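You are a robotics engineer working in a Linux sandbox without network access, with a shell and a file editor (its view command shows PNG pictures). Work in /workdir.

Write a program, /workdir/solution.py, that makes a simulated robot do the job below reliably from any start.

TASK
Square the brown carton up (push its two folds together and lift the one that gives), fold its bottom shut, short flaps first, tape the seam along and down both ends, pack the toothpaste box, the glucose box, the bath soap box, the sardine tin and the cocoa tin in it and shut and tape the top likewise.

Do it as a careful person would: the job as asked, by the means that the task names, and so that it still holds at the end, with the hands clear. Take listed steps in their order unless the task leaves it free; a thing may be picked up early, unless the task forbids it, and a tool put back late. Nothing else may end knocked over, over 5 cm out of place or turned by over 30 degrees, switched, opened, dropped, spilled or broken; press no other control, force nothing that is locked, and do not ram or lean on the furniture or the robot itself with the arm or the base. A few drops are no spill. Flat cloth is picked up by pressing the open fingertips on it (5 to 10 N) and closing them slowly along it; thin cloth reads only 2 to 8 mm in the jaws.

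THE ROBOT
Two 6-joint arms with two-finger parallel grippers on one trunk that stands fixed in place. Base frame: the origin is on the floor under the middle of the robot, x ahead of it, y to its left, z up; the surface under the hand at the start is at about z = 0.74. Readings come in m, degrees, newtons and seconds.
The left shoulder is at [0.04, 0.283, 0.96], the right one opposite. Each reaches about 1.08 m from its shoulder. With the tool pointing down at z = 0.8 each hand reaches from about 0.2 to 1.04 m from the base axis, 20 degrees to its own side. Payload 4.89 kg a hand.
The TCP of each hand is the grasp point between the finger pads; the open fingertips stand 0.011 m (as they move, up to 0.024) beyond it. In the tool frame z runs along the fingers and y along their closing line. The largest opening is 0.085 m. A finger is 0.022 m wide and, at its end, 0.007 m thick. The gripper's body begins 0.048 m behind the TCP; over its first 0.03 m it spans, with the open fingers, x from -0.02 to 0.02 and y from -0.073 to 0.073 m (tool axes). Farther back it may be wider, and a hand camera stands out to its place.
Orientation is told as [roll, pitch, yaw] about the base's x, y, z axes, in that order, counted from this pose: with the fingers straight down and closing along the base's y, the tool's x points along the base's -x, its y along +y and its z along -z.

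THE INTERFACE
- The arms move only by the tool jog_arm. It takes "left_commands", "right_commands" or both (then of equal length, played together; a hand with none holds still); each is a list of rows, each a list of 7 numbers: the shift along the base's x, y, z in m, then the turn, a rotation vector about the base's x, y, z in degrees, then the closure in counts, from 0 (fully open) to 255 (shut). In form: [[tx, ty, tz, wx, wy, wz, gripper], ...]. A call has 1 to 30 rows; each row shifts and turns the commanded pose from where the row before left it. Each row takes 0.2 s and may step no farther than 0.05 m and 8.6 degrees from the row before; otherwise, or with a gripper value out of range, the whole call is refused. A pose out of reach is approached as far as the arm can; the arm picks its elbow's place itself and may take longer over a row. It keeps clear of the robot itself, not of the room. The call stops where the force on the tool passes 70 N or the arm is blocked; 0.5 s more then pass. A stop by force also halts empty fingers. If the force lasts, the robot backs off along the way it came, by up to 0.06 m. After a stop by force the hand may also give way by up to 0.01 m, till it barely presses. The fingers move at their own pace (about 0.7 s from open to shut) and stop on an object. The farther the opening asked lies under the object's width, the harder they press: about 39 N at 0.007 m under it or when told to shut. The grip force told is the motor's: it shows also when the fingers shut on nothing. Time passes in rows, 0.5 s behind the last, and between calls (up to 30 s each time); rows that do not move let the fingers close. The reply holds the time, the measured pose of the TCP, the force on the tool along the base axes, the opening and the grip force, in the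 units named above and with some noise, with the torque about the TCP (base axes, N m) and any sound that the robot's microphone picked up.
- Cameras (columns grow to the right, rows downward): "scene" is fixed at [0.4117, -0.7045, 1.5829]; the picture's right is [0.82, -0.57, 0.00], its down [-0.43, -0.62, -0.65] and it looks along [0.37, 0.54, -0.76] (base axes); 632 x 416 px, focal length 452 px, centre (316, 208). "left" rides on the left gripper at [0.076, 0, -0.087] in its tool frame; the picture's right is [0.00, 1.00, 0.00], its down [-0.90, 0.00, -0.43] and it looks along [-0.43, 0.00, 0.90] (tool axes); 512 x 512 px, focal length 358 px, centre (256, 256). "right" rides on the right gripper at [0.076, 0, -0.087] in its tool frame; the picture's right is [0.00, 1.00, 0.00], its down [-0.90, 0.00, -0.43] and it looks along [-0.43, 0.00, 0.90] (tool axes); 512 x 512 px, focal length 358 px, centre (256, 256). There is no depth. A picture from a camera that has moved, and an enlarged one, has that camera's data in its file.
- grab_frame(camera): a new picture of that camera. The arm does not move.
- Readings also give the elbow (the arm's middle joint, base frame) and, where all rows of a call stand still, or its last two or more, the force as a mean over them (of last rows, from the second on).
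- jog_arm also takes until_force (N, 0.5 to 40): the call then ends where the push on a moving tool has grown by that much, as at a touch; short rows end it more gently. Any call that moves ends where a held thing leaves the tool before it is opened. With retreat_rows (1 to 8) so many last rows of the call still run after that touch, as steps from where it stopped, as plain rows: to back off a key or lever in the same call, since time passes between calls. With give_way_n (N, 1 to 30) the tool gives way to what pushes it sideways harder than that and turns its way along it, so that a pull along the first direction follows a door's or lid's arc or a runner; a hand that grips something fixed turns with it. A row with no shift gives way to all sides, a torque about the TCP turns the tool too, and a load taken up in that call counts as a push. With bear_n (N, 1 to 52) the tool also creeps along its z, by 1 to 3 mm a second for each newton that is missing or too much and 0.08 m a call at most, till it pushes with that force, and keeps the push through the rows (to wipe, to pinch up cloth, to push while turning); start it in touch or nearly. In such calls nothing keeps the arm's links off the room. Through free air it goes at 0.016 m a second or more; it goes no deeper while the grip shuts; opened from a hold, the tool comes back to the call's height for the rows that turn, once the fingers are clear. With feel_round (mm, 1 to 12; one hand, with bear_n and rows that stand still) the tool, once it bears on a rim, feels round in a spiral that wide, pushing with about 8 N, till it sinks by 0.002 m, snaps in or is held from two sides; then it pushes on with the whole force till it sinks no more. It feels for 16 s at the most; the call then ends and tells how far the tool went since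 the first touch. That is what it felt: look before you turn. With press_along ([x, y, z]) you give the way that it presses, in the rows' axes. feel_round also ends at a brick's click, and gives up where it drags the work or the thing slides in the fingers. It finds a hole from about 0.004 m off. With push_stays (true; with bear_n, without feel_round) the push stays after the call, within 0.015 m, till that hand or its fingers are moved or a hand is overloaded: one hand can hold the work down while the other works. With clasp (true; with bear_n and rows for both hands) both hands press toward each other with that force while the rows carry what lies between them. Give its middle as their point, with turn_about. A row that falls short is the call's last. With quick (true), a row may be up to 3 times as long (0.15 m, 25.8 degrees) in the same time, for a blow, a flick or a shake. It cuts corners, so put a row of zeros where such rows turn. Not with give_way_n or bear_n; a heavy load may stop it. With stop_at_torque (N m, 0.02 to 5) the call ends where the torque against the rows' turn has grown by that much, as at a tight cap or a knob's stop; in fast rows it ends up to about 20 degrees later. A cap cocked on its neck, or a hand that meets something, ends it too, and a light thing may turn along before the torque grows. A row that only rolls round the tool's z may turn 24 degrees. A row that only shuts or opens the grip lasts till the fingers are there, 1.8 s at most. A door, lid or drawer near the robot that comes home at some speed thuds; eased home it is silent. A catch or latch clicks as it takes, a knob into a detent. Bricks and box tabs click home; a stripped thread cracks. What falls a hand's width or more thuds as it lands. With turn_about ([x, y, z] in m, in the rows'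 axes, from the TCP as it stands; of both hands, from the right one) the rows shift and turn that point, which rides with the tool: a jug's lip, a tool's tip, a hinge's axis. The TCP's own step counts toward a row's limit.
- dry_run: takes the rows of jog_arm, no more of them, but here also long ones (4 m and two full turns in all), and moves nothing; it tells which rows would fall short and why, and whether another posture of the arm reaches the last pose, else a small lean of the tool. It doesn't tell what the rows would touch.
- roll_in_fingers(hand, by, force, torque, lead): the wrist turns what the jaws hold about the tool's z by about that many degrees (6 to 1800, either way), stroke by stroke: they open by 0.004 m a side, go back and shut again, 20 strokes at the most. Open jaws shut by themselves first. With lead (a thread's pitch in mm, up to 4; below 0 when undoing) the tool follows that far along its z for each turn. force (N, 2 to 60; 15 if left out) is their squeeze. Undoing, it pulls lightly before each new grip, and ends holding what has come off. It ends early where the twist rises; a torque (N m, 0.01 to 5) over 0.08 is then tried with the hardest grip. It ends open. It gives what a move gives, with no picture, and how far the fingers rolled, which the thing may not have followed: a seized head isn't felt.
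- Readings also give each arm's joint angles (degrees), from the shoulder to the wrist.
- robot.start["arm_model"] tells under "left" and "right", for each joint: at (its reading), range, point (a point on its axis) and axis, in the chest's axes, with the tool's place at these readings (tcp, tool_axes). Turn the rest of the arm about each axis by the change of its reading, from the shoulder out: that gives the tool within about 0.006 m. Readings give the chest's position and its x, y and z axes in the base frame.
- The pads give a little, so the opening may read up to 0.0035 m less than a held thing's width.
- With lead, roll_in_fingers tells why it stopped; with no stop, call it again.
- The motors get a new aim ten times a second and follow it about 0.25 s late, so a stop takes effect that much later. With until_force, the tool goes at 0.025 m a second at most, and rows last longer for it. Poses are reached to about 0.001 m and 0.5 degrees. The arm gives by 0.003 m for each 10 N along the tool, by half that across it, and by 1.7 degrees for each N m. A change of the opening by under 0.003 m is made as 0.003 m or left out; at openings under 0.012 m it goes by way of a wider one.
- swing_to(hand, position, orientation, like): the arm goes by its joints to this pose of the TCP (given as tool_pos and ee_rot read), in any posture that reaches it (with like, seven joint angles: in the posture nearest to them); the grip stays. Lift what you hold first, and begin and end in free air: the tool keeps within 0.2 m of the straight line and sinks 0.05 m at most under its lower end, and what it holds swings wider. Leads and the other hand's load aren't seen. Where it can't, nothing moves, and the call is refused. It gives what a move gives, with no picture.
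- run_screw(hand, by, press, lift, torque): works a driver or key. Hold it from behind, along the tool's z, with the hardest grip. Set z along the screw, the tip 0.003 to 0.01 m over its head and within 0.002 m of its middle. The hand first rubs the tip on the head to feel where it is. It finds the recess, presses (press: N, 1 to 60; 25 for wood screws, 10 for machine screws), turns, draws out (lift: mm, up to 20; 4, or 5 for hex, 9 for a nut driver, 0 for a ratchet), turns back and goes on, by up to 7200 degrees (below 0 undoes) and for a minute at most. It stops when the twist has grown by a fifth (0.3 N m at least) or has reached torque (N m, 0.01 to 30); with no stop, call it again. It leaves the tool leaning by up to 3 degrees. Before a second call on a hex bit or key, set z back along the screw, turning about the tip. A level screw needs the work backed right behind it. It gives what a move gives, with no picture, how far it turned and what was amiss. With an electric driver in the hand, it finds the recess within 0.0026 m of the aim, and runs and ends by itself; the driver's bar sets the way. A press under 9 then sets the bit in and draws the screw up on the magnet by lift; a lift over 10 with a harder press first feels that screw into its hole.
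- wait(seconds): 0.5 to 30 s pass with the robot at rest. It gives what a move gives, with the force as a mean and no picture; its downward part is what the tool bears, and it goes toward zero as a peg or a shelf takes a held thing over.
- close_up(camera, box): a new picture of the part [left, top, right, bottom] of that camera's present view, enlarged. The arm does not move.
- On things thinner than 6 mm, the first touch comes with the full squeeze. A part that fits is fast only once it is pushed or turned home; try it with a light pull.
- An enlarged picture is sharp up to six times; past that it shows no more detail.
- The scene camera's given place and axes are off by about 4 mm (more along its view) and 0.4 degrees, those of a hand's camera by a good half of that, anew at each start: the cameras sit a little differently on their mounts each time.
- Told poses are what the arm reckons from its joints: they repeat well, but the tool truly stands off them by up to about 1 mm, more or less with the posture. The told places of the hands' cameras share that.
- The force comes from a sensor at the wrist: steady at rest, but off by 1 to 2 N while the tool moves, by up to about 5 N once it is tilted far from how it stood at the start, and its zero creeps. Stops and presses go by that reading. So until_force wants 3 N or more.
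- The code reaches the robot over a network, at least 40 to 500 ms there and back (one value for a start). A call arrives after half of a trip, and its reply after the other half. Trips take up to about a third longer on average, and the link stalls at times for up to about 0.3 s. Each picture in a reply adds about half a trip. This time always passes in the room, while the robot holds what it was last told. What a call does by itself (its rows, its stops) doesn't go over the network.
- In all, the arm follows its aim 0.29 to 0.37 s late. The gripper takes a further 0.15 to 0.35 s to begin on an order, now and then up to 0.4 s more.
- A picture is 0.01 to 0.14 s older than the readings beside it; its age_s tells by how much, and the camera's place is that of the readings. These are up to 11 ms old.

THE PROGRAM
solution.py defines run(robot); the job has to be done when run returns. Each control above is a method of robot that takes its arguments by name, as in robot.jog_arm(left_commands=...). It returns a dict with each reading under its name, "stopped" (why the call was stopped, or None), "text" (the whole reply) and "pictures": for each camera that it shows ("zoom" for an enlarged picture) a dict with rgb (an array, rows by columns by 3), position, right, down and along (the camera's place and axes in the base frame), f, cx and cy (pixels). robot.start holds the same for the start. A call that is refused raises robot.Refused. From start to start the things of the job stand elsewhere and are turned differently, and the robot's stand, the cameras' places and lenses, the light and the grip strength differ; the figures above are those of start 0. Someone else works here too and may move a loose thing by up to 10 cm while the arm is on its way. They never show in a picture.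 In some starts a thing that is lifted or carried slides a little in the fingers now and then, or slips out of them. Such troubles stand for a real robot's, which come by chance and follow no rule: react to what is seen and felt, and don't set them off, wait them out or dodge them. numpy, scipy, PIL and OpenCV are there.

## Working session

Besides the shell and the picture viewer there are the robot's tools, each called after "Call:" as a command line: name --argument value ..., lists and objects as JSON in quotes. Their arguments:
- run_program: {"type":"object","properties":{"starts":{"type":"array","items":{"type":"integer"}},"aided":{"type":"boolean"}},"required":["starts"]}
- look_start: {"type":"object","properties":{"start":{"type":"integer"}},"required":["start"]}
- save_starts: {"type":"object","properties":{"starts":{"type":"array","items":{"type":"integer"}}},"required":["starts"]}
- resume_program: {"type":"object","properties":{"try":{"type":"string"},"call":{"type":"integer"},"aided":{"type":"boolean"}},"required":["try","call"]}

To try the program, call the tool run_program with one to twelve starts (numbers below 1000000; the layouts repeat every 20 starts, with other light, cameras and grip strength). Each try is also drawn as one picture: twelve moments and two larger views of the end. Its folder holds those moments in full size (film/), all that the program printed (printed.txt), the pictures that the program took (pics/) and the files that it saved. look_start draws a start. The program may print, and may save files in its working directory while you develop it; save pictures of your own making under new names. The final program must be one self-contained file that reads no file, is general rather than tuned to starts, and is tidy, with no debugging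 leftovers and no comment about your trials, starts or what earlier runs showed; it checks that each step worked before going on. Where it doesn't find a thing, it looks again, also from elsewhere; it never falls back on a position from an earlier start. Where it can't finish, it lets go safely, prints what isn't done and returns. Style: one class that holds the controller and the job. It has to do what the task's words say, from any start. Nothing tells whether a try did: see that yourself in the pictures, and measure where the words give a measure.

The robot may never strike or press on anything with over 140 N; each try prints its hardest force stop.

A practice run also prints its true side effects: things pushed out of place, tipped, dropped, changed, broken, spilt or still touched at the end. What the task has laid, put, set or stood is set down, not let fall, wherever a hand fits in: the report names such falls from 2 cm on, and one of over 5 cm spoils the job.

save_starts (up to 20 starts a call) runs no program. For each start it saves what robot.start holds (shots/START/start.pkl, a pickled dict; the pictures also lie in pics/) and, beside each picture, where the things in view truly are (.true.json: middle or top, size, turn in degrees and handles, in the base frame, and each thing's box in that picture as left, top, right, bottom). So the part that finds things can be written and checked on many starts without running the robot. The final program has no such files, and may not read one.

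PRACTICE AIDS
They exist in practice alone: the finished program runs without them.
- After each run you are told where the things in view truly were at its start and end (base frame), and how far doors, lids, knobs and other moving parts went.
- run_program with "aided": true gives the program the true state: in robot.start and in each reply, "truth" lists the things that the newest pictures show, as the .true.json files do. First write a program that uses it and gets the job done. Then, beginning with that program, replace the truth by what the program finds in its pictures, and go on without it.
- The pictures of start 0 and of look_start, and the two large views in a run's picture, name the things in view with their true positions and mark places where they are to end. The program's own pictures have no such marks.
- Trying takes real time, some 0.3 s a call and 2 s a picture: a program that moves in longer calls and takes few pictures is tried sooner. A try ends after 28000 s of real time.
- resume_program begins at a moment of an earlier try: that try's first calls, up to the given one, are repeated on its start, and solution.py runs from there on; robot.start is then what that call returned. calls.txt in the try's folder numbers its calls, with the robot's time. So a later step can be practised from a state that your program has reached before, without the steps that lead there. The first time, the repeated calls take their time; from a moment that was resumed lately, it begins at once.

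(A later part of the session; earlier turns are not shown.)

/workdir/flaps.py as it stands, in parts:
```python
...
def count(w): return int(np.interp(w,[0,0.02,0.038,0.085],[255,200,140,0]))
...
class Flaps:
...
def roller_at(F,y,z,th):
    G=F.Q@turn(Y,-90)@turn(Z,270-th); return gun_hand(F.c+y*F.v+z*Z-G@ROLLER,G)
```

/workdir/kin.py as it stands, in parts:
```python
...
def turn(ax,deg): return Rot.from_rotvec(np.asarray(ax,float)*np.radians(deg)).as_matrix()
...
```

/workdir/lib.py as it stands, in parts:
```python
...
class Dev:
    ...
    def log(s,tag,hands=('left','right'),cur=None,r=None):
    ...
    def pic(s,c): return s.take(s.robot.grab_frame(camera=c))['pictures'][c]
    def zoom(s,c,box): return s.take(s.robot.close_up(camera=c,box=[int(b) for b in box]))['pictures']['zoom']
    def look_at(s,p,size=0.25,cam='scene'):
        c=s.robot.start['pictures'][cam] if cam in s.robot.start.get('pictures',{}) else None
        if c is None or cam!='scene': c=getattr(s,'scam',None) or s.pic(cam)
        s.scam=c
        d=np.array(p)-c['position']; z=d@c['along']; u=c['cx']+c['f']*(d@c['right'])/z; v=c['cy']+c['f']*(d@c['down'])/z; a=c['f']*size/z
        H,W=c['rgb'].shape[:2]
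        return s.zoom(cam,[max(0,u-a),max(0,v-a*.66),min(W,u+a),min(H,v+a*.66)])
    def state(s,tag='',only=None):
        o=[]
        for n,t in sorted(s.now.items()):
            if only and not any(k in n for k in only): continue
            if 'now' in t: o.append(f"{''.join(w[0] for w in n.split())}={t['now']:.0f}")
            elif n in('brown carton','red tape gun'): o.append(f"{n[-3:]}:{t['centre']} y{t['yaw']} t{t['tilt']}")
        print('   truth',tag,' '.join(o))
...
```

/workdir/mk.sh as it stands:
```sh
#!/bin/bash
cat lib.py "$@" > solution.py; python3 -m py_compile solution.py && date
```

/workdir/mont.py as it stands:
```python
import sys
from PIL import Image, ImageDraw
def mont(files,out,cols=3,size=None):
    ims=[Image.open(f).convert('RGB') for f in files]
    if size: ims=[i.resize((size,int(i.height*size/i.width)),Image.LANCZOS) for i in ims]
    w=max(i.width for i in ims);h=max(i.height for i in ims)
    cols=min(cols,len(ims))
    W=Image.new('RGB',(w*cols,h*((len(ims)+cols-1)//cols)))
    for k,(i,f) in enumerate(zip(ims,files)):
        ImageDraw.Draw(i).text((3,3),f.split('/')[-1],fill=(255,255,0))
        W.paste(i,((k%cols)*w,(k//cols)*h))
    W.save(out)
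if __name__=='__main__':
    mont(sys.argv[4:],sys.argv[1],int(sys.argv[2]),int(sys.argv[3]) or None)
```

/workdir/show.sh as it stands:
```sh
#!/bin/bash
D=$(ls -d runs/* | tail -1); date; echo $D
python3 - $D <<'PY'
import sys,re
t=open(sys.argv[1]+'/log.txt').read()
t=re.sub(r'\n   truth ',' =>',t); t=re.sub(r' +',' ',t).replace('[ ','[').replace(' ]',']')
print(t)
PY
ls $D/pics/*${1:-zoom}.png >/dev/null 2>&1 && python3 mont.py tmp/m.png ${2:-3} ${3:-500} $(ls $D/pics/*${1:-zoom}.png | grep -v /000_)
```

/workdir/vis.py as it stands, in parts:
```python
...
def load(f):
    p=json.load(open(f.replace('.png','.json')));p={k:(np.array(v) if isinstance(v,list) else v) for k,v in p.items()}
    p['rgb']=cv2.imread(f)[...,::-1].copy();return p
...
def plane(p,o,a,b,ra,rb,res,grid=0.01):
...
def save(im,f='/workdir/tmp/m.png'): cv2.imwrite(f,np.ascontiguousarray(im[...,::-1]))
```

View /workdir/tmp/m.png

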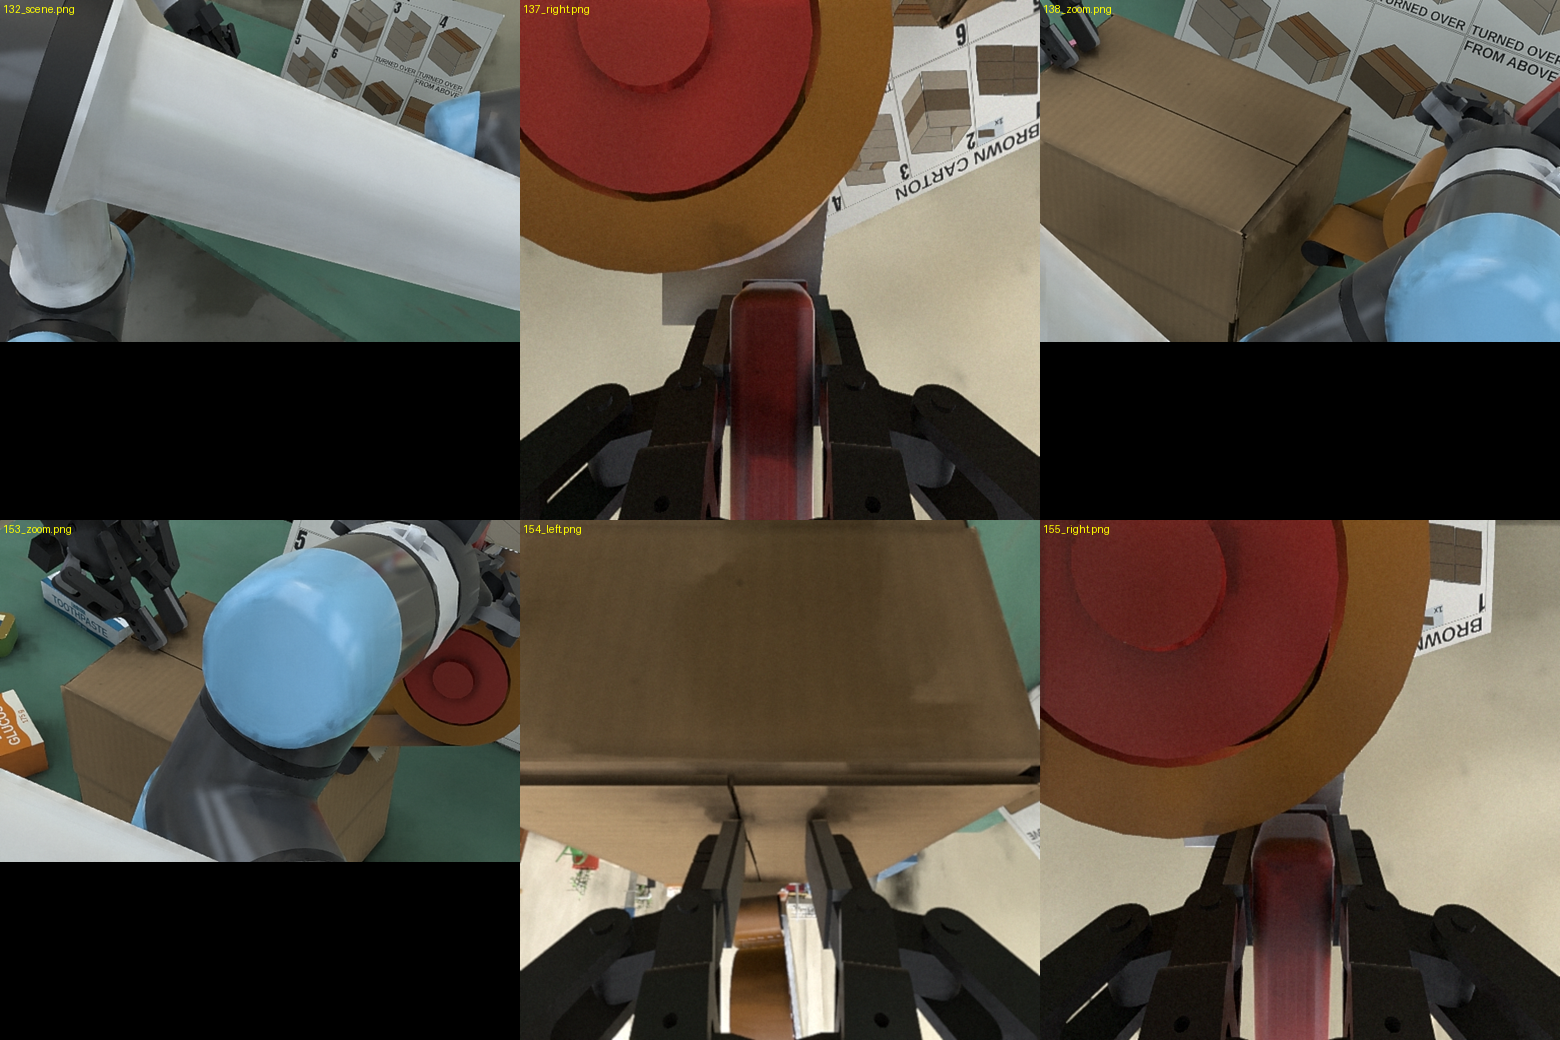

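```bash
cd /workdir && cat > tmp/gun.py <<'E'
import sys; sys.path.insert(0,'.')
from vis import *
from kin import turn,Z
G=turn(Z,6); o=np.array([.607,-.723,.74])
a=plane(load('runs/012_start7/pics/119_right.png'),o+.054*Z,G[:,0],G[:,1],(.04,.18),(-.08,.06),.00025)
G=turn(Z,10); o=np.array([.624,-.701,.74])
b=plane(load('runs/012_start7/pics/108_right.png'),o+.054*Z,G[:,0],G[:,1],(.04,.18),(-.08,.06),.00025)
c=cv2.resize(cv2.imread('runs/014_start7/pics/138_zoom.png')[...,::-1][200:380,330:510],(560,560),interpolation=cv2.INTER_CUBIC)
g=lambda i:(255*(i/255.)**.7).astype('u1')
save(np.hstack([g(a)[:560],g(b)[:560],g(c)]))
E
python3 tmp/gun.py
```

```text
(no output)
```

View /workdir/tmp/m.png

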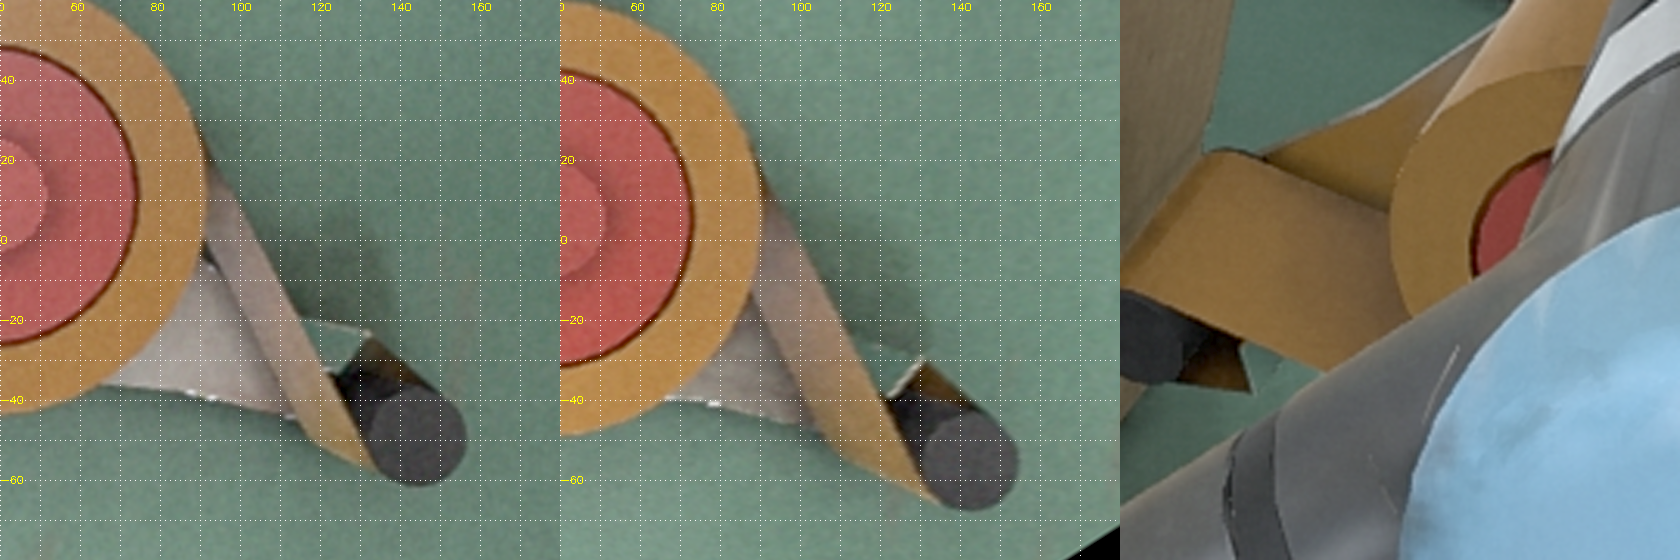

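View /workdir/runs/014_start7/film.png

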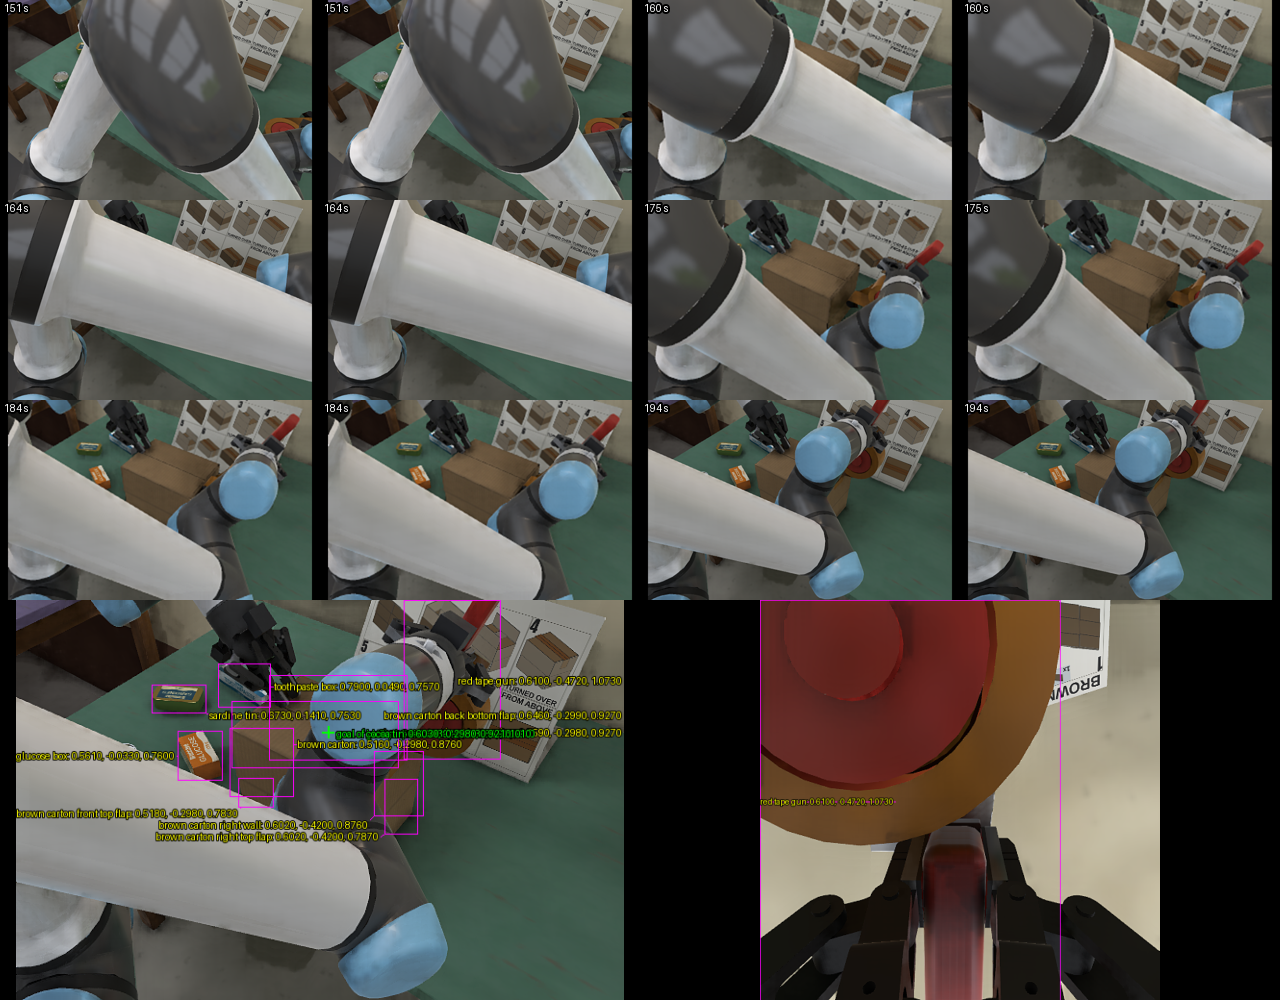

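```bash
cd /workdir
sed -n '101,108p' runs/014_start7/calls.txt | tr '\n' ';'
cat > e8.py <<'E'
def run(robot):
    s=Dev(robot); s.g={'left':count(.028),'right':255}; s.more=True
    c=np.array([0.6095,-0.3185,0.927]); F=Flaps(c,1)
    st=lambda: s.state(only=('brown','gun','front bottom','back bottom'))
    s.scam=s.pic('scene')
    def go(L,**k):
        r=s.go(right=L,**k); st()
        if r['stopped'] or np.linalg.norm(r['right_wrist_force'])>22: raise SystemExit
    try:
        H=.1238; r=.012; T=.00175
        go([roller_at(F,-H-r-.005,-.05,108),roller_at(F,-H-r+.005,-.05,108)],log='in',v=.008)
        go([roller_at(F,-H-r+.005,-.003,108)],log='up',v=.008)
        for a in(30,60,90):
            e=r-np.interp(a,[0,90],[.004,.001]); go([roller_at(F,-H+.002*a/90-e*np.cos(np.radians(a)),T+e*np.sin(np.radians(a)),np.interp(a,[0,90],[108,65]))],log=f'edge {a}',v=.01,w=4)
        for y in(-.11,-.09,-.06,-.02,.02): go([roller_at(F,y,T+r-.002,65)],log=f'top {y}',v=.01)
    except SystemExit: pass
    s.log('',['left']); s.look_at(c,.22); s.pic('left'); s.zoom('left',[150,250,370,470])
E
./mk.sh flaps.py e8.py
```

```text
101 164.3 s grab_frame;102 171.5 s jog_arm;103 172.7 s jog_arm;104 174.6 s jog_arm;105 174.9 s grab_frame;106 175.2 s close_up;107 176.7 s jog_arm;108 177.8 s jog_arm;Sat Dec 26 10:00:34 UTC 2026
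```

Call:
resume_program --try "runs/014_start7" --call 105 --aided true

```text
start 7: the program ran to its end; ended at 195 s after 14 calls; force stops 0; side effects: school box back bottom is still touched; school box front bottom is still touched; school gun is still touched; picture: runs/015_start7/film.png
truly, at the start (base frame, m): brown carton middle [0.61, -0.265, 0.742], turned -90.0 degrees; toothpaste box middle [0.79, 0.049, 0.757], turned -100.0 degrees; brown carton inside top [0.565, -0.265, 0.828], turned -90.0 degrees; glucose box middle [0.561, -0.033, 0.76], turned 63.0 degrees; bath soap box middle [0.789, -0.092, 0.756], turned -105.0 degrees; sardine tin middle [0.673, 0.141, 0.753], turned 118.0 degrees; cocoa tin middle [0.467, 0.069, 0.762], turned 11.0 degrees; brown carton back bottom flap middle [0.516, -0.435, 0.752], turned to 0.0 degrees (shut 90.0, open 0.0); brown carton right bottom flap middle [0.52, -0.47, 0.745], turned to -0.0 degrees (shut 90.0, open 0.0); brown carton back wall middle [0.61, -0.435, 0.752], turned to 178.0 degrees (shut 90.0, open 0.0); brown carton front bottom flap middle [0.516, -0.265, 0.742], turned to 0.0 degrees (shut 90.0, open 0.0); brown carton left bottom flap middle [0.52, -0.23, 0.749], turned to 0.0 degrees (shut 90.0, open 0.0); brown carton back top flap middle [0.704, -0.435, 0.752], turned to 0.0 degrees (shut 90.0, open 0.0); brown carton left wall middle [0.61, -0.23, 0.749], turned to 2.0 degrees (shut 90.0, open 0.0); brown carton left top flap middle [0.7, -0.23, 0.749], turned to 0.0 degrees (shut 90.0, open 0.0); brown carton front top flap middle [0.704, -0.265, 0.742], turned to 0.0 degrees (shut 90.0, open 0.0)
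truly, at the end (base frame, m): brown carton middle [0.522, -0.32, 0.876], turned -89.0 degrees; brown carton inside top [0.609, -0.318, 0.921], turned -89.0 degrees; glucose box middle [0.561, -0.033, 0.76], turned 63.0 degrees; cocoa tin middle [0.467, 0.069, 0.762], turned 11.0 degrees; brown carton left bottom flap middle [0.607, -0.24, 0.923], turned to 90.0 degrees (shut 90.0, open 0.0); red tape gun middle [0.609, -0.287, 1.089], turned -88.0 degrees; brown carton left wall middle [0.607, -0.197, 0.876], turned to 89.7 degrees (shut 90.0, open 0.0); brown carton back bottom flap middle [0.653, -0.318, 0.927], turned to 90.3 degrees (shut 90.0, open 0.0); brown carton front bottom flap middle [0.565, -0.319, 0.927], turned to 90.3 degrees (shut 90.0, open 0.0); brown carton back wall middle [0.696, -0.317, 0.876], turned to 90.3 degrees (shut 90.0, open 0.0); brown carton left top flap middle [0.607, -0.197, 0.786], turned to -0.0 degrees (shut 90.0, open 0.0); brown carton right bottom flap middle [0.611, -0.397, 0.923], turned to 90.0 degrees (shut 90.0, open 0.0); brown carton back top flap middle [0.698, -0.317, 0.783], turned to -2.2 degrees (shut 90.0, open 0.0); brown carton front top flap middle [0.525, -0.32, 0.783], turned to 4.1 degrees (shut 90.0, open 0.0); brown carton right wall middle [0.612, -0.44, 0.876], turned to 89.7 degrees (shut 90.0, open 0.0); brown carton right top flap middle [0.612, -0.44, 0.786], turned to -0.0 degrees (shut 90.0, open 0.0)
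truly, parts that move: brown carton back bottom flap turns from 90 (shut) to 0 (open) degrees: 0 at the start, 0 to 90.3 on the way, 90.3 at the end; brown carton right bottom flap turns from 90 (shut) to 0 (open) degrees: -0 at the start, -0 to 90 on the way, 90 at the end; brown carton back wall turns from 90 (shut) to 0 (open) degrees: 178 at the start, 90.3 to 178 on the way, 90.3 at the end; brown carton front bottom flap turns from 90 (shut) to 0 (open) degrees: 0 at the start, 0 to 90.3 on the way, 90.3 at the end; brown carton left bottom flap turns from 90 (shut) to 0 (open) degrees: 0 at the start, 0 to 90 on the way, 90 at the end; brown carton back top flap turns from 90 (shut) to 0 (open) degrees: 0 at the start, -2.2 to 0 on the way, -2.2 at the end; brown carton left wall turns from 90 (shut) to 0 (open) degrees: 2 at the start, 2 to 89.7 on the way, 89.7 at the end; brown carton left top flap turns from 90 (shut) to 0 (open) degrees: 0 at the start, 0 to 0 on the way, -0 at the end
```

```bash
cd /workdir && ./show.sh "" 3 450;  D=$(ls -d runs/* | tail -1); python3 mont.py tmp/m.png 3 520 $(ls $D/pics/*.png | tail -3); tail -1 $D/calls.txt
```

```text
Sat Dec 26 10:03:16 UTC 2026
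runs/015_start7
[177.7] in |R [0.614 -0.5395 1.0411] e[0 -2 0] 1d F[-0.4,-4.2,-1.6] M[-0.4,0.18,0.03] w0.0221 => bbf=90 ton:[0.522, -0.32, 0.876] y-89.0 t90 fbf=90 gun:[0.613, -0.543, 0.993] y90.0 t90
[179.8] up |R [0.6141 -0.539 1.0879] e[0 -1 0] 1d F[0.2,-3.3,-2.0] M[-0.4,0.25,-0.01] w0.0221 => bbf=90 ton:[0.522, -0.319, 0.877] y-89.0 t90 fbf=90 gun:[0.613, -0.542, 1.04] y90.0 t90
[181.9] edge 30 |R [0.6134 -0.4956 1.114] e[0 -1 0] 0d F[0.1,-3.3,-1.0] M[-0.11,0.28,0.1] w0.0221 => bbf=90 ton:[0.522, -0.32, 0.876] y-89.0 t90 fbf=90 gun:[0.613, -0.51, 1.068] y85.0 t90
[184.0] edge 60 |R [0.6128 -0.4447 1.1239] e[0 0 0] 0d F[1.1,-0.3,-1.0] M[0.28,0.4,-0.02] w0.0221 => bbf=90 ton:[0.522, -0.32, 0.876] y-89.0 t90 fbf=90 gun:[0.612, -0.47, 1.083] y-86.0 t91
[186.1] edge 90 |R [0.6114 -0.3934 1.1195] e[0 0 -1] 0d F[0.7,-2.2,0.9] M[0.04,0.48,-0.01] w0.0221 => bbf=90 ton:[0.522, -0.32, 0.876] y-89.0 t90 fbf=90 gun:[0.611, -0.428, 1.086] y-87.0 t91
[187.3] top -0.11 |R [0.6112 -0.3833 1.1208] e[0 -2 2] 2d F[1.0,-4.2,6.3] M[-0.58,0.38,0.07] w0.0221 ## heard: rip => bbf=90 ton:[0.522, -0.32, 0.876] y-89.0 t90 fbf=90 gun:[0.611, -0.419, 1.089] y-87.0 t91
[188.8] top -0.09 |R [0.611 -0.3619 1.1221] e[0 -1 3] 1d F[1.1,-1.5,7.6] M[-0.26,0.51,0.01] w0.0221 ## heard: rip => bbf=90 ton:[0.522, -0.32, 0.876] y-89.0 t90 fbf=90 gun:[0.611, -0.397, 1.089] y-88.0 t90
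[190.2] top -0.06 |R [0.6099 -0.332 1.1217] e[-1 -1 2] 1d F[1.0,-1.8,8.7] M[-0.33,0.48,0.02] w0.0221 ## heard: rip => bbf=90 ton:[0.522, -0.32, 0.876] y-89.0 t90 fbf=90 gun:[0.61, -0.368, 1.089] y-88.0 t90
[192.1] top -0.02 |R [0.6095 -0.2923 1.1218] e[-1 -1 3] 1d F[1.2,-1.9,7.9] M[-0.25,0.51,0.05] w0.0221 ## heard: rip => bbf=90 ton:[0.522, -0.32, 0.876] y-89.0 t90 fbf=90 gun:[0.609, -0.328, 1.089] y-88.0 t90
[193.9] top 0.02 |R [0.6089 -0.252 1.122] e[0 -1 3] 1d F[1.0,-1.6,8.6] M[-0.31,0.49,-0.01] w0.0221 ## heard: rip => bbf=90 ton:[0.522, -0.32, 0.876] y-89.0 t90 fbf=90 gun:[0.609, -0.287, 1.089] y-88.0 t90
[193.9] |L [0.6184 -0.2043 0.9527] F[0.9,-0.4,12.4] M[-0.16,-0.14,0.05] w0.0271 ## heard: rip

119 194.9 s close_up
```

View /workdir/tmp/m.png

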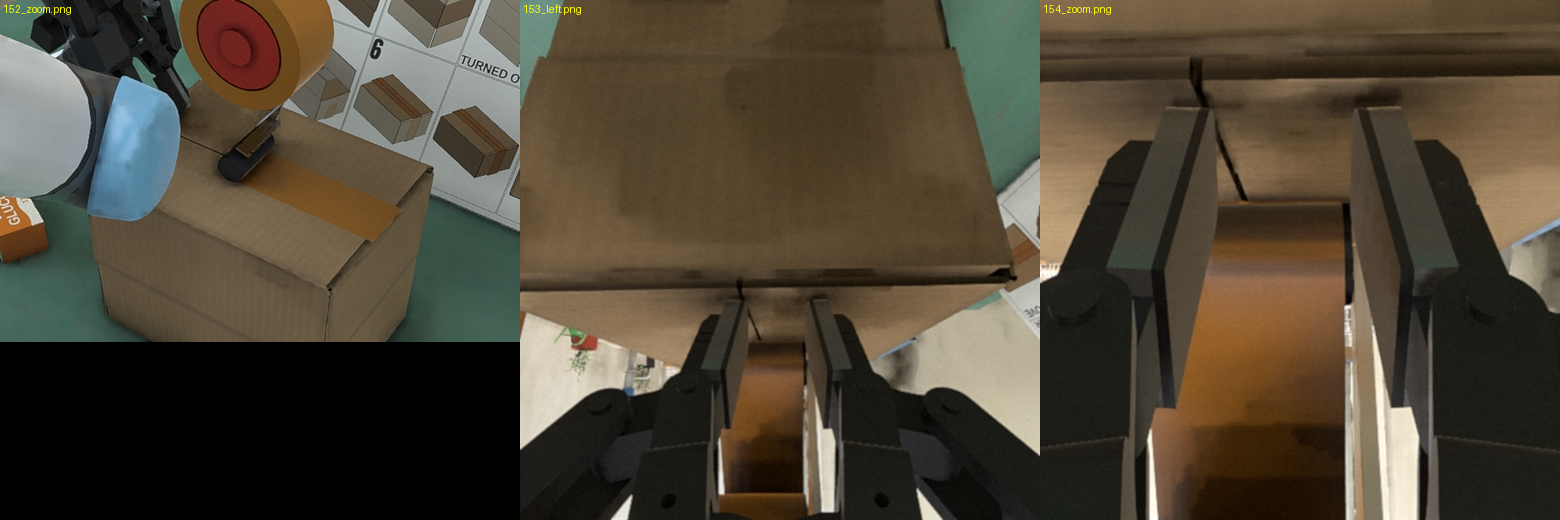

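```bash
cd /workdir
cat > e8.py <<'E'
def run(robot):
    s=Dev(robot); s.g={'left':count(.028),'right':255}; s.more=True
    c=np.array([0.6095,-0.3185,0.927]); F=Flaps(c,1)
    st=lambda: s.state(only=('brown','front bottom','back bottom'))
    s.scam=s.pic('scene')
    def go(L,**k):
        r=s.go(right=L,**k); st()
        if r['stopped'] or np.linalg.norm(r['right_wrist_force'])>22: raise SystemExit
    try:
        H=.1238; r=.012; T=.00175
        go([roller_at(F,-H-r-.01,-.05,145)],log='pre',v=.02,w=6)
        for d in(.002,.004,.006): go([roller_at(F,-H-r+d,-.05,145)],log=f'in {d}',v=.008)
        go([roller_at(F,-H-r+.005,-.03,145)],log='up',v=.008)
        go([roller_at(F,-H-r+.005,-.005,145)],log='up',v=.008)
        for a in(30,60,90):
            e=r-np.interp(a,[0,90],[.004,.002]); go([roller_at(F,-H+.002*a/90-e*np.cos(np.radians(a)),T+e*np.sin(np.radians(a)),np.interp(a,[0,90],[145,60]))],log=f'edge {a}',v=.015,w=5)
        go([roller_at(F,.0,T+r-.002,60)],log='top',v=.015)
        s.look_at(c,.22)
        p,R=s.cmd['left']
        s.go(left=[(p+[0,.03,.03],R),(p+[0.1,.33,.15],R)],log='left off'); st()
        for y,d in((.03,0),(.06,-.001),(.09,-.003),(.12,0)):
            go([roller_at(F,y,T+r-d,60)],log=f'top {y} {d}',v=.015)
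        s.look_at(c,.22)
        for a in(30,60,90):
            e=r; go([roller_at(F,H-.002+.002*a/90+e*np.sin(np.radians(a)),T+e*np.cos(np.radians(a)),np.interp(a,[0,90],[60,20]))],log=f'edge {a}',v=.015,w=5)
        for z in(-.02,-.045,-.07): go([roller_at(F,H+r-.001,z,20)],log=f'down {z}',v=.01)
        s.pic('left')
        for th in(35,45,55,65): go([roller_at(F,H+r-.001,-.07,th)],log=f'tilt {th}',v=.015,w=4)
        go([roller_at(F,H+r+.04,-.07,65)],log=f'away',v=.01)
    except SystemExit: pass
    s.look_at(c,.22); s.pic('left')
E
./mk.sh flaps.py e8.py
```

```text
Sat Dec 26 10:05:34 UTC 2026
```

Call:
resume_program --try "runs/014_start7" --call 105 --aided true

```text
start 7: the program ran to its end; ended at 222 s after 32 calls; force stops 0; side effects: school gun is still touched; picture: runs/016_start7/film.png
truly, at the start (base frame, m): brown carton middle [0.61, -0.265, 0.742], turned -90.0 degrees; toothpaste box middle [0.79, 0.049, 0.757], turned -100.0 degrees; brown carton inside top [0.565, -0.265, 0.828], turned -90.0 degrees; glucose box middle [0.561, -0.033, 0.76], turned 63.0 degrees; bath soap box middle [0.789, -0.092, 0.756], turned -105.0 degrees; sardine tin middle [0.673, 0.141, 0.753], turned 118.0 degrees; cocoa tin middle [0.467, 0.069, 0.762], turned 11.0 degrees; brown carton back bottom flap middle [0.516, -0.435, 0.752], turned to 0.0 degrees (shut 90.0, open 0.0); brown carton right bottom flap middle [0.52, -0.47, 0.745], turned to -0.0 degrees (shut 90.0, open 0.0); brown carton back wall middle [0.61, -0.435, 0.752], turned to 178.0 degrees (shut 90.0, open 0.0); brown carton front bottom flap middle [0.516, -0.265, 0.742], turned to 0.0 degrees (shut 90.0, open 0.0); brown carton left bottom flap middle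 [0.52, -0.23, 0.749], turned to 0.0 degrees (shut 90.0, open 0.0); brown carton back top flap middle [0.704, -0.435, 0.752], turned to 0.0 degrees (shut 90.0, open 0.0); brown carton left wall middle [0.61, -0.23, 0.749], turned to 2.0 degrees (shut 90.0, open 0.0); brown carton left top flap middle [0.7, -0.23, 0.749], turned to 0.0 degrees (shut 90.0, open 0.0); brown carton front top flap middle [0.704, -0.265, 0.742], turned to 0.0 degrees (shut 90.0, open 0.0)
truly, at the end (base frame, m): brown carton middle [0.525, -0.352, 0.876], turned -88.0 degrees; toothpaste box middle [0.79, 0.049, 0.757], turned -100.0 degrees; brown carton inside top [0.612, -0.349, 0.921], turned -88.0 degrees; glucose box middle [0.561, -0.033, 0.76], turned 63.0 degrees; bath soap box middle [0.789, -0.092, 0.756], turned -105.0 degrees; cocoa tin middle [0.467, 0.069, 0.762], turned 11.0 degrees; red tape gun middle [0.607, -0.131, 1.003], turned -89.0 degrees; brown carton left wall middle [0.608, -0.228, 0.876], turned to 89.6 degrees (shut 90.0, open 0.0); brown carton left bottom flap middle [0.609, -0.271, 0.923], turned to 89.9 degrees (shut 90.0, open 0.0); brown carton back bottom flap middle [0.656, -0.349, 0.927], turned to 90.2 degrees (shut 90.0, open 0.0); brown carton front bottom flap middle [0.568, -0.351, 0.927], turned to 90.2 degrees (shut 90.0, open 0.0); brown carton left top flap middle [0.608, -0.228, 0.787], turned to -0.0 degrees (shut 90.0, open 0.0); brown carton back wall middle [0.699, -0.347, 0.876], turned to 90.4 degrees (shut 90.0, open 0.0); brown carton right bottom flap middle [0.615, -0.428, 0.923], turned to 89.9 degrees (shut 90.0, open 0.0); brown carton back top flap middle [0.699, -0.347, 0.783], turned to 0.0 degrees (shut 90.0, open 0.0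); brown carton front top flap middle [0.526, -0.352, 0.783], turned to 1.4 degrees (shut 90.0, open 0.0)
truly, parts that move: brown carton back bottom flap turns from 90 (shut) to 0 (open) degrees: 0 at the start, 0 to 90.3 on the way, 90.2 at the end; brown carton right bottom flap turns from 90 (shut) to 0 (open) degrees: -0 at the start, -0 to 90 on the way, 89.9 at the end; brown carton back wall turns from 90 (shut) to 0 (open) degrees: 178 at the start, 90.3 to 178 on the way, 90.4 at the end; brown carton front bottom flap turns from 90 (shut) to 0 (open) degrees: 0 at the start, 0 to 90.3 on the way, 90.2 at the end; brown carton left bottom flap turns from 90 (shut) to 0 (open) degrees: 0 at the start, 0 to 90 on the way, 89.9 at the end; brown carton back top flap turns from 90 (shut) to 0 (open) degrees: 0 at the start, -2.3 to 0 on the way, 0 at the end; brown carton left wall turns from 90 (shut) to 0 (open) degrees: 2 at the start, 2 to 89.7 on the way, 89.6 at the end; brown carton left top flap turns from 90 (shut) to 0 (open) degrees: 0 at the start, 0 to 0 on the way, -0 at the end
```

```bash
cd /workdir && ./show.sh "" 3 450 | sed 's/|R \[[^]]*\]//; s/ w0.022[0-9]//; s/ t90//';  D=$(ls -d runs/* | tail -1); python3 mont.py tmp/m.png 3 520 $(ls $D/pics/*.png | tail -5); tail -1 $D/calls.txt
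```

```text
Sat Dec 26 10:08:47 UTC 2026
runs/016_start7
[177.7] pre  e[0 0 0] 0d F[-0.6,-0.5,-1.6] M[-0.13,0.24,-0.07] => bbf=90 ton:[0.523, -0.32, 0.876] y-89.0 fbf=90
[179.0] in 0.002  e[0 -2 0] 1d F[-0.6,-5.8,-1.8] M[-0.41,0.14,-0.1] => bbf=90 ton:[0.522, -0.32, 0.877] y-89.0 fbf=90
[180.1] in 0.004  e[0 -3 0] 1d F[0.0,-9.5,-1.4] M[-0.6,0.17,0.0] => bbf=90 ton:[0.522, -0.319, 0.877] y-89.0 fbf=90
[181.2] in 0.006  e[0 -3 0] 1d F[-0.1,-10.9,-1.6] M[-0.73,0.14,-0.01] => bbf=90 ton:[0.522, -0.318, 0.877] y-89.0 fbf=90
[182.6] up  e[0 -2 -1] 1d F[-0.2,-7.0,-2.7] M[-0.7,0.22,-0.01] ## heard: rip => bbf=90 ton:[0.522, -0.318, 0.877] y-89.0 fbf=90
[184.3] up  e[0 -2 0] 1d F[0.1,-6.0,-2.7] M[-0.63,0.23,-0.03] ## heard: rip => bbf=90 ton:[0.522, -0.318, 0.877] y-89.0 fbf=90
[186.6] edge 30  e[1 -1 -1] 0d F[0.2,-2.6,-1.6] M[-0.13,0.19,0.0] => bbf=90 ton:[0.522, -0.319, 0.876] y-89.0 fbf=90
[188.9] edge 60  e[0 -1 0] 0d F[0.4,-0.9,-0.7] M[0.16,0.32,0.01] => bbf=90 ton:[0.522, -0.319, 0.876] y-89.0 fbf=90
[191.2] edge 90  e[1 -1 0] 0d F[0.9,-2.2,0.4] M[0.19,0.49,0.05] ## heard: rip => bbf=90 ton:[0.522, -0.319, 0.876] y-89.0 fbf=90
[193.8] top  e[1 -1 3] 1d F[1.2,-1.5,7.6] M[-0.33,0.54,-0.01] ## heard: rip, rip => bbf=90 ton:[0.522, -0.319, 0.876] y-89.0 fbf=90
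[196.9] left off |L [0.7183 0.1256 1.0951] e[0 0 -7] 1d F[-0.4,-0.1,-1.3] M[-0.13,-0.02,0.01] w0.0264 => bbf=90 ton:[0.523, -0.319, 0.876] y-89.0 fbf=90
[198.4] top 0.03 0  e[2 -2 1] 0d F[1.1,-0.9,5.9] M[-0.16,0.51,-0.05] ## heard: rip => bbf=90 ton:[0.525, -0.319, 0.876] y-89.0 fbf=90
[199.9] top 0.06 -0.001  e[1 -1 0] 0d F[0.9,-1.1,4.0] M[0.04,0.48,0.0] ## heard: rip => bbf=90 ton:[0.525, -0.319, 0.876] y-89.0 fbf=90
[201.4] top 0.09 -0.003  e[1 -1 -1] 0d F[0.8,-1.1,0.7] M[0.32,0.45,0.06] => bbf=90 ton:[0.525, -0.319, 0.876] y-89.0 fbf=90
[202.9] top 0.12 0  e[0 -1 1] 1d F[1.4,-1.4,6.5] M[-0.25,0.48,-0.02] ## heard: rip => bbf=90 ton:[0.525, -0.319, 0.876] y-89.0 fbf=90
[204.9] edge 30  e[1 -1 -1] 0d F[1.7,0.1,0.5] M[0.59,0.51,0.01] => bbf=90 ton:[0.526, -0.321, 0.876] y-89.0 fbf=90
[206.6] edge 60  e[1 -1 -1] 0d F[1.7,-0.3,0.0] M[0.58,0.53,-0.07] => bbf=90 ton:[0.526, -0.322, 0.876] y-89.0 fbf=90
[208.2] edge 90  e[1 -1 0] 0d F[1.9,-1.0,0.4] M[0.64,0.57,-0.03] => bbf=90 ton:[0.525, -0.324, 0.876] y-89.0 fbf=90
[209.7] down -0.02  e[2 -1 0] 0d F[2.4,-0.5,1.1] M[0.7,0.68,-0.07] => bbf=90 ton:[0.525, -0.325, 0.876] y-89.0 fbf=90
[211.2] down -0.045  e[1 -1 0] 0d F[1.8,-0.7,0.6] M[0.68,0.62,-0.02] => bbf=90 ton:[0.525, -0.325, 0.876] y-89.0 fbf=90
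[212.6] down -0.07  e[2 -1 0] 0d F[1.5,-0.5,0.9] M[0.68,0.64,-0.03] => bbf=90 ton:[0.525, -0.325, 0.876] y-89.0 fbf=90
[214.7] tilt 35  e[1 -1 0] 0d F[1.7,-0.3,0.5] M[0.62,0.61,-0.06] => bbf=90 ton:[0.525, -0.327, 0.876] y-88.0 fbf=90
[216.1] tilt 45  e[1 -1 0] 0d F[1.5,-0.7,-0.5] M[0.52,0.48,-0.02] => bbf=90 ton:[0.525, -0.327, 0.876] y-88.0 fbf=90
[217.6] tilt 55  e[1 -1 -1] 0d F[1.4,0.3,-0.5] M[0.48,0.45,-0.05] => bbf=90 ton:[0.525, -0.337, 0.876] y-88.0 fbf=90
[219.0] tilt 65  e[0 -1 0] 0d F[1.0,0.4,-0.7] M[0.39,0.36,0.01] => bbf=90 ton:[0.525, -0.352, 0.876] y-88.0 fbf=90
[220.9] away  e[1 -1 0] 0d F[1.1,-0.8,-1.2] M[0.41,0.4,0.05] ## heard: snap => bbf=90 ton:[0.525, -0.352, 0.876] y-88.0 fbf=90

137 221.7 s grab_frame
```

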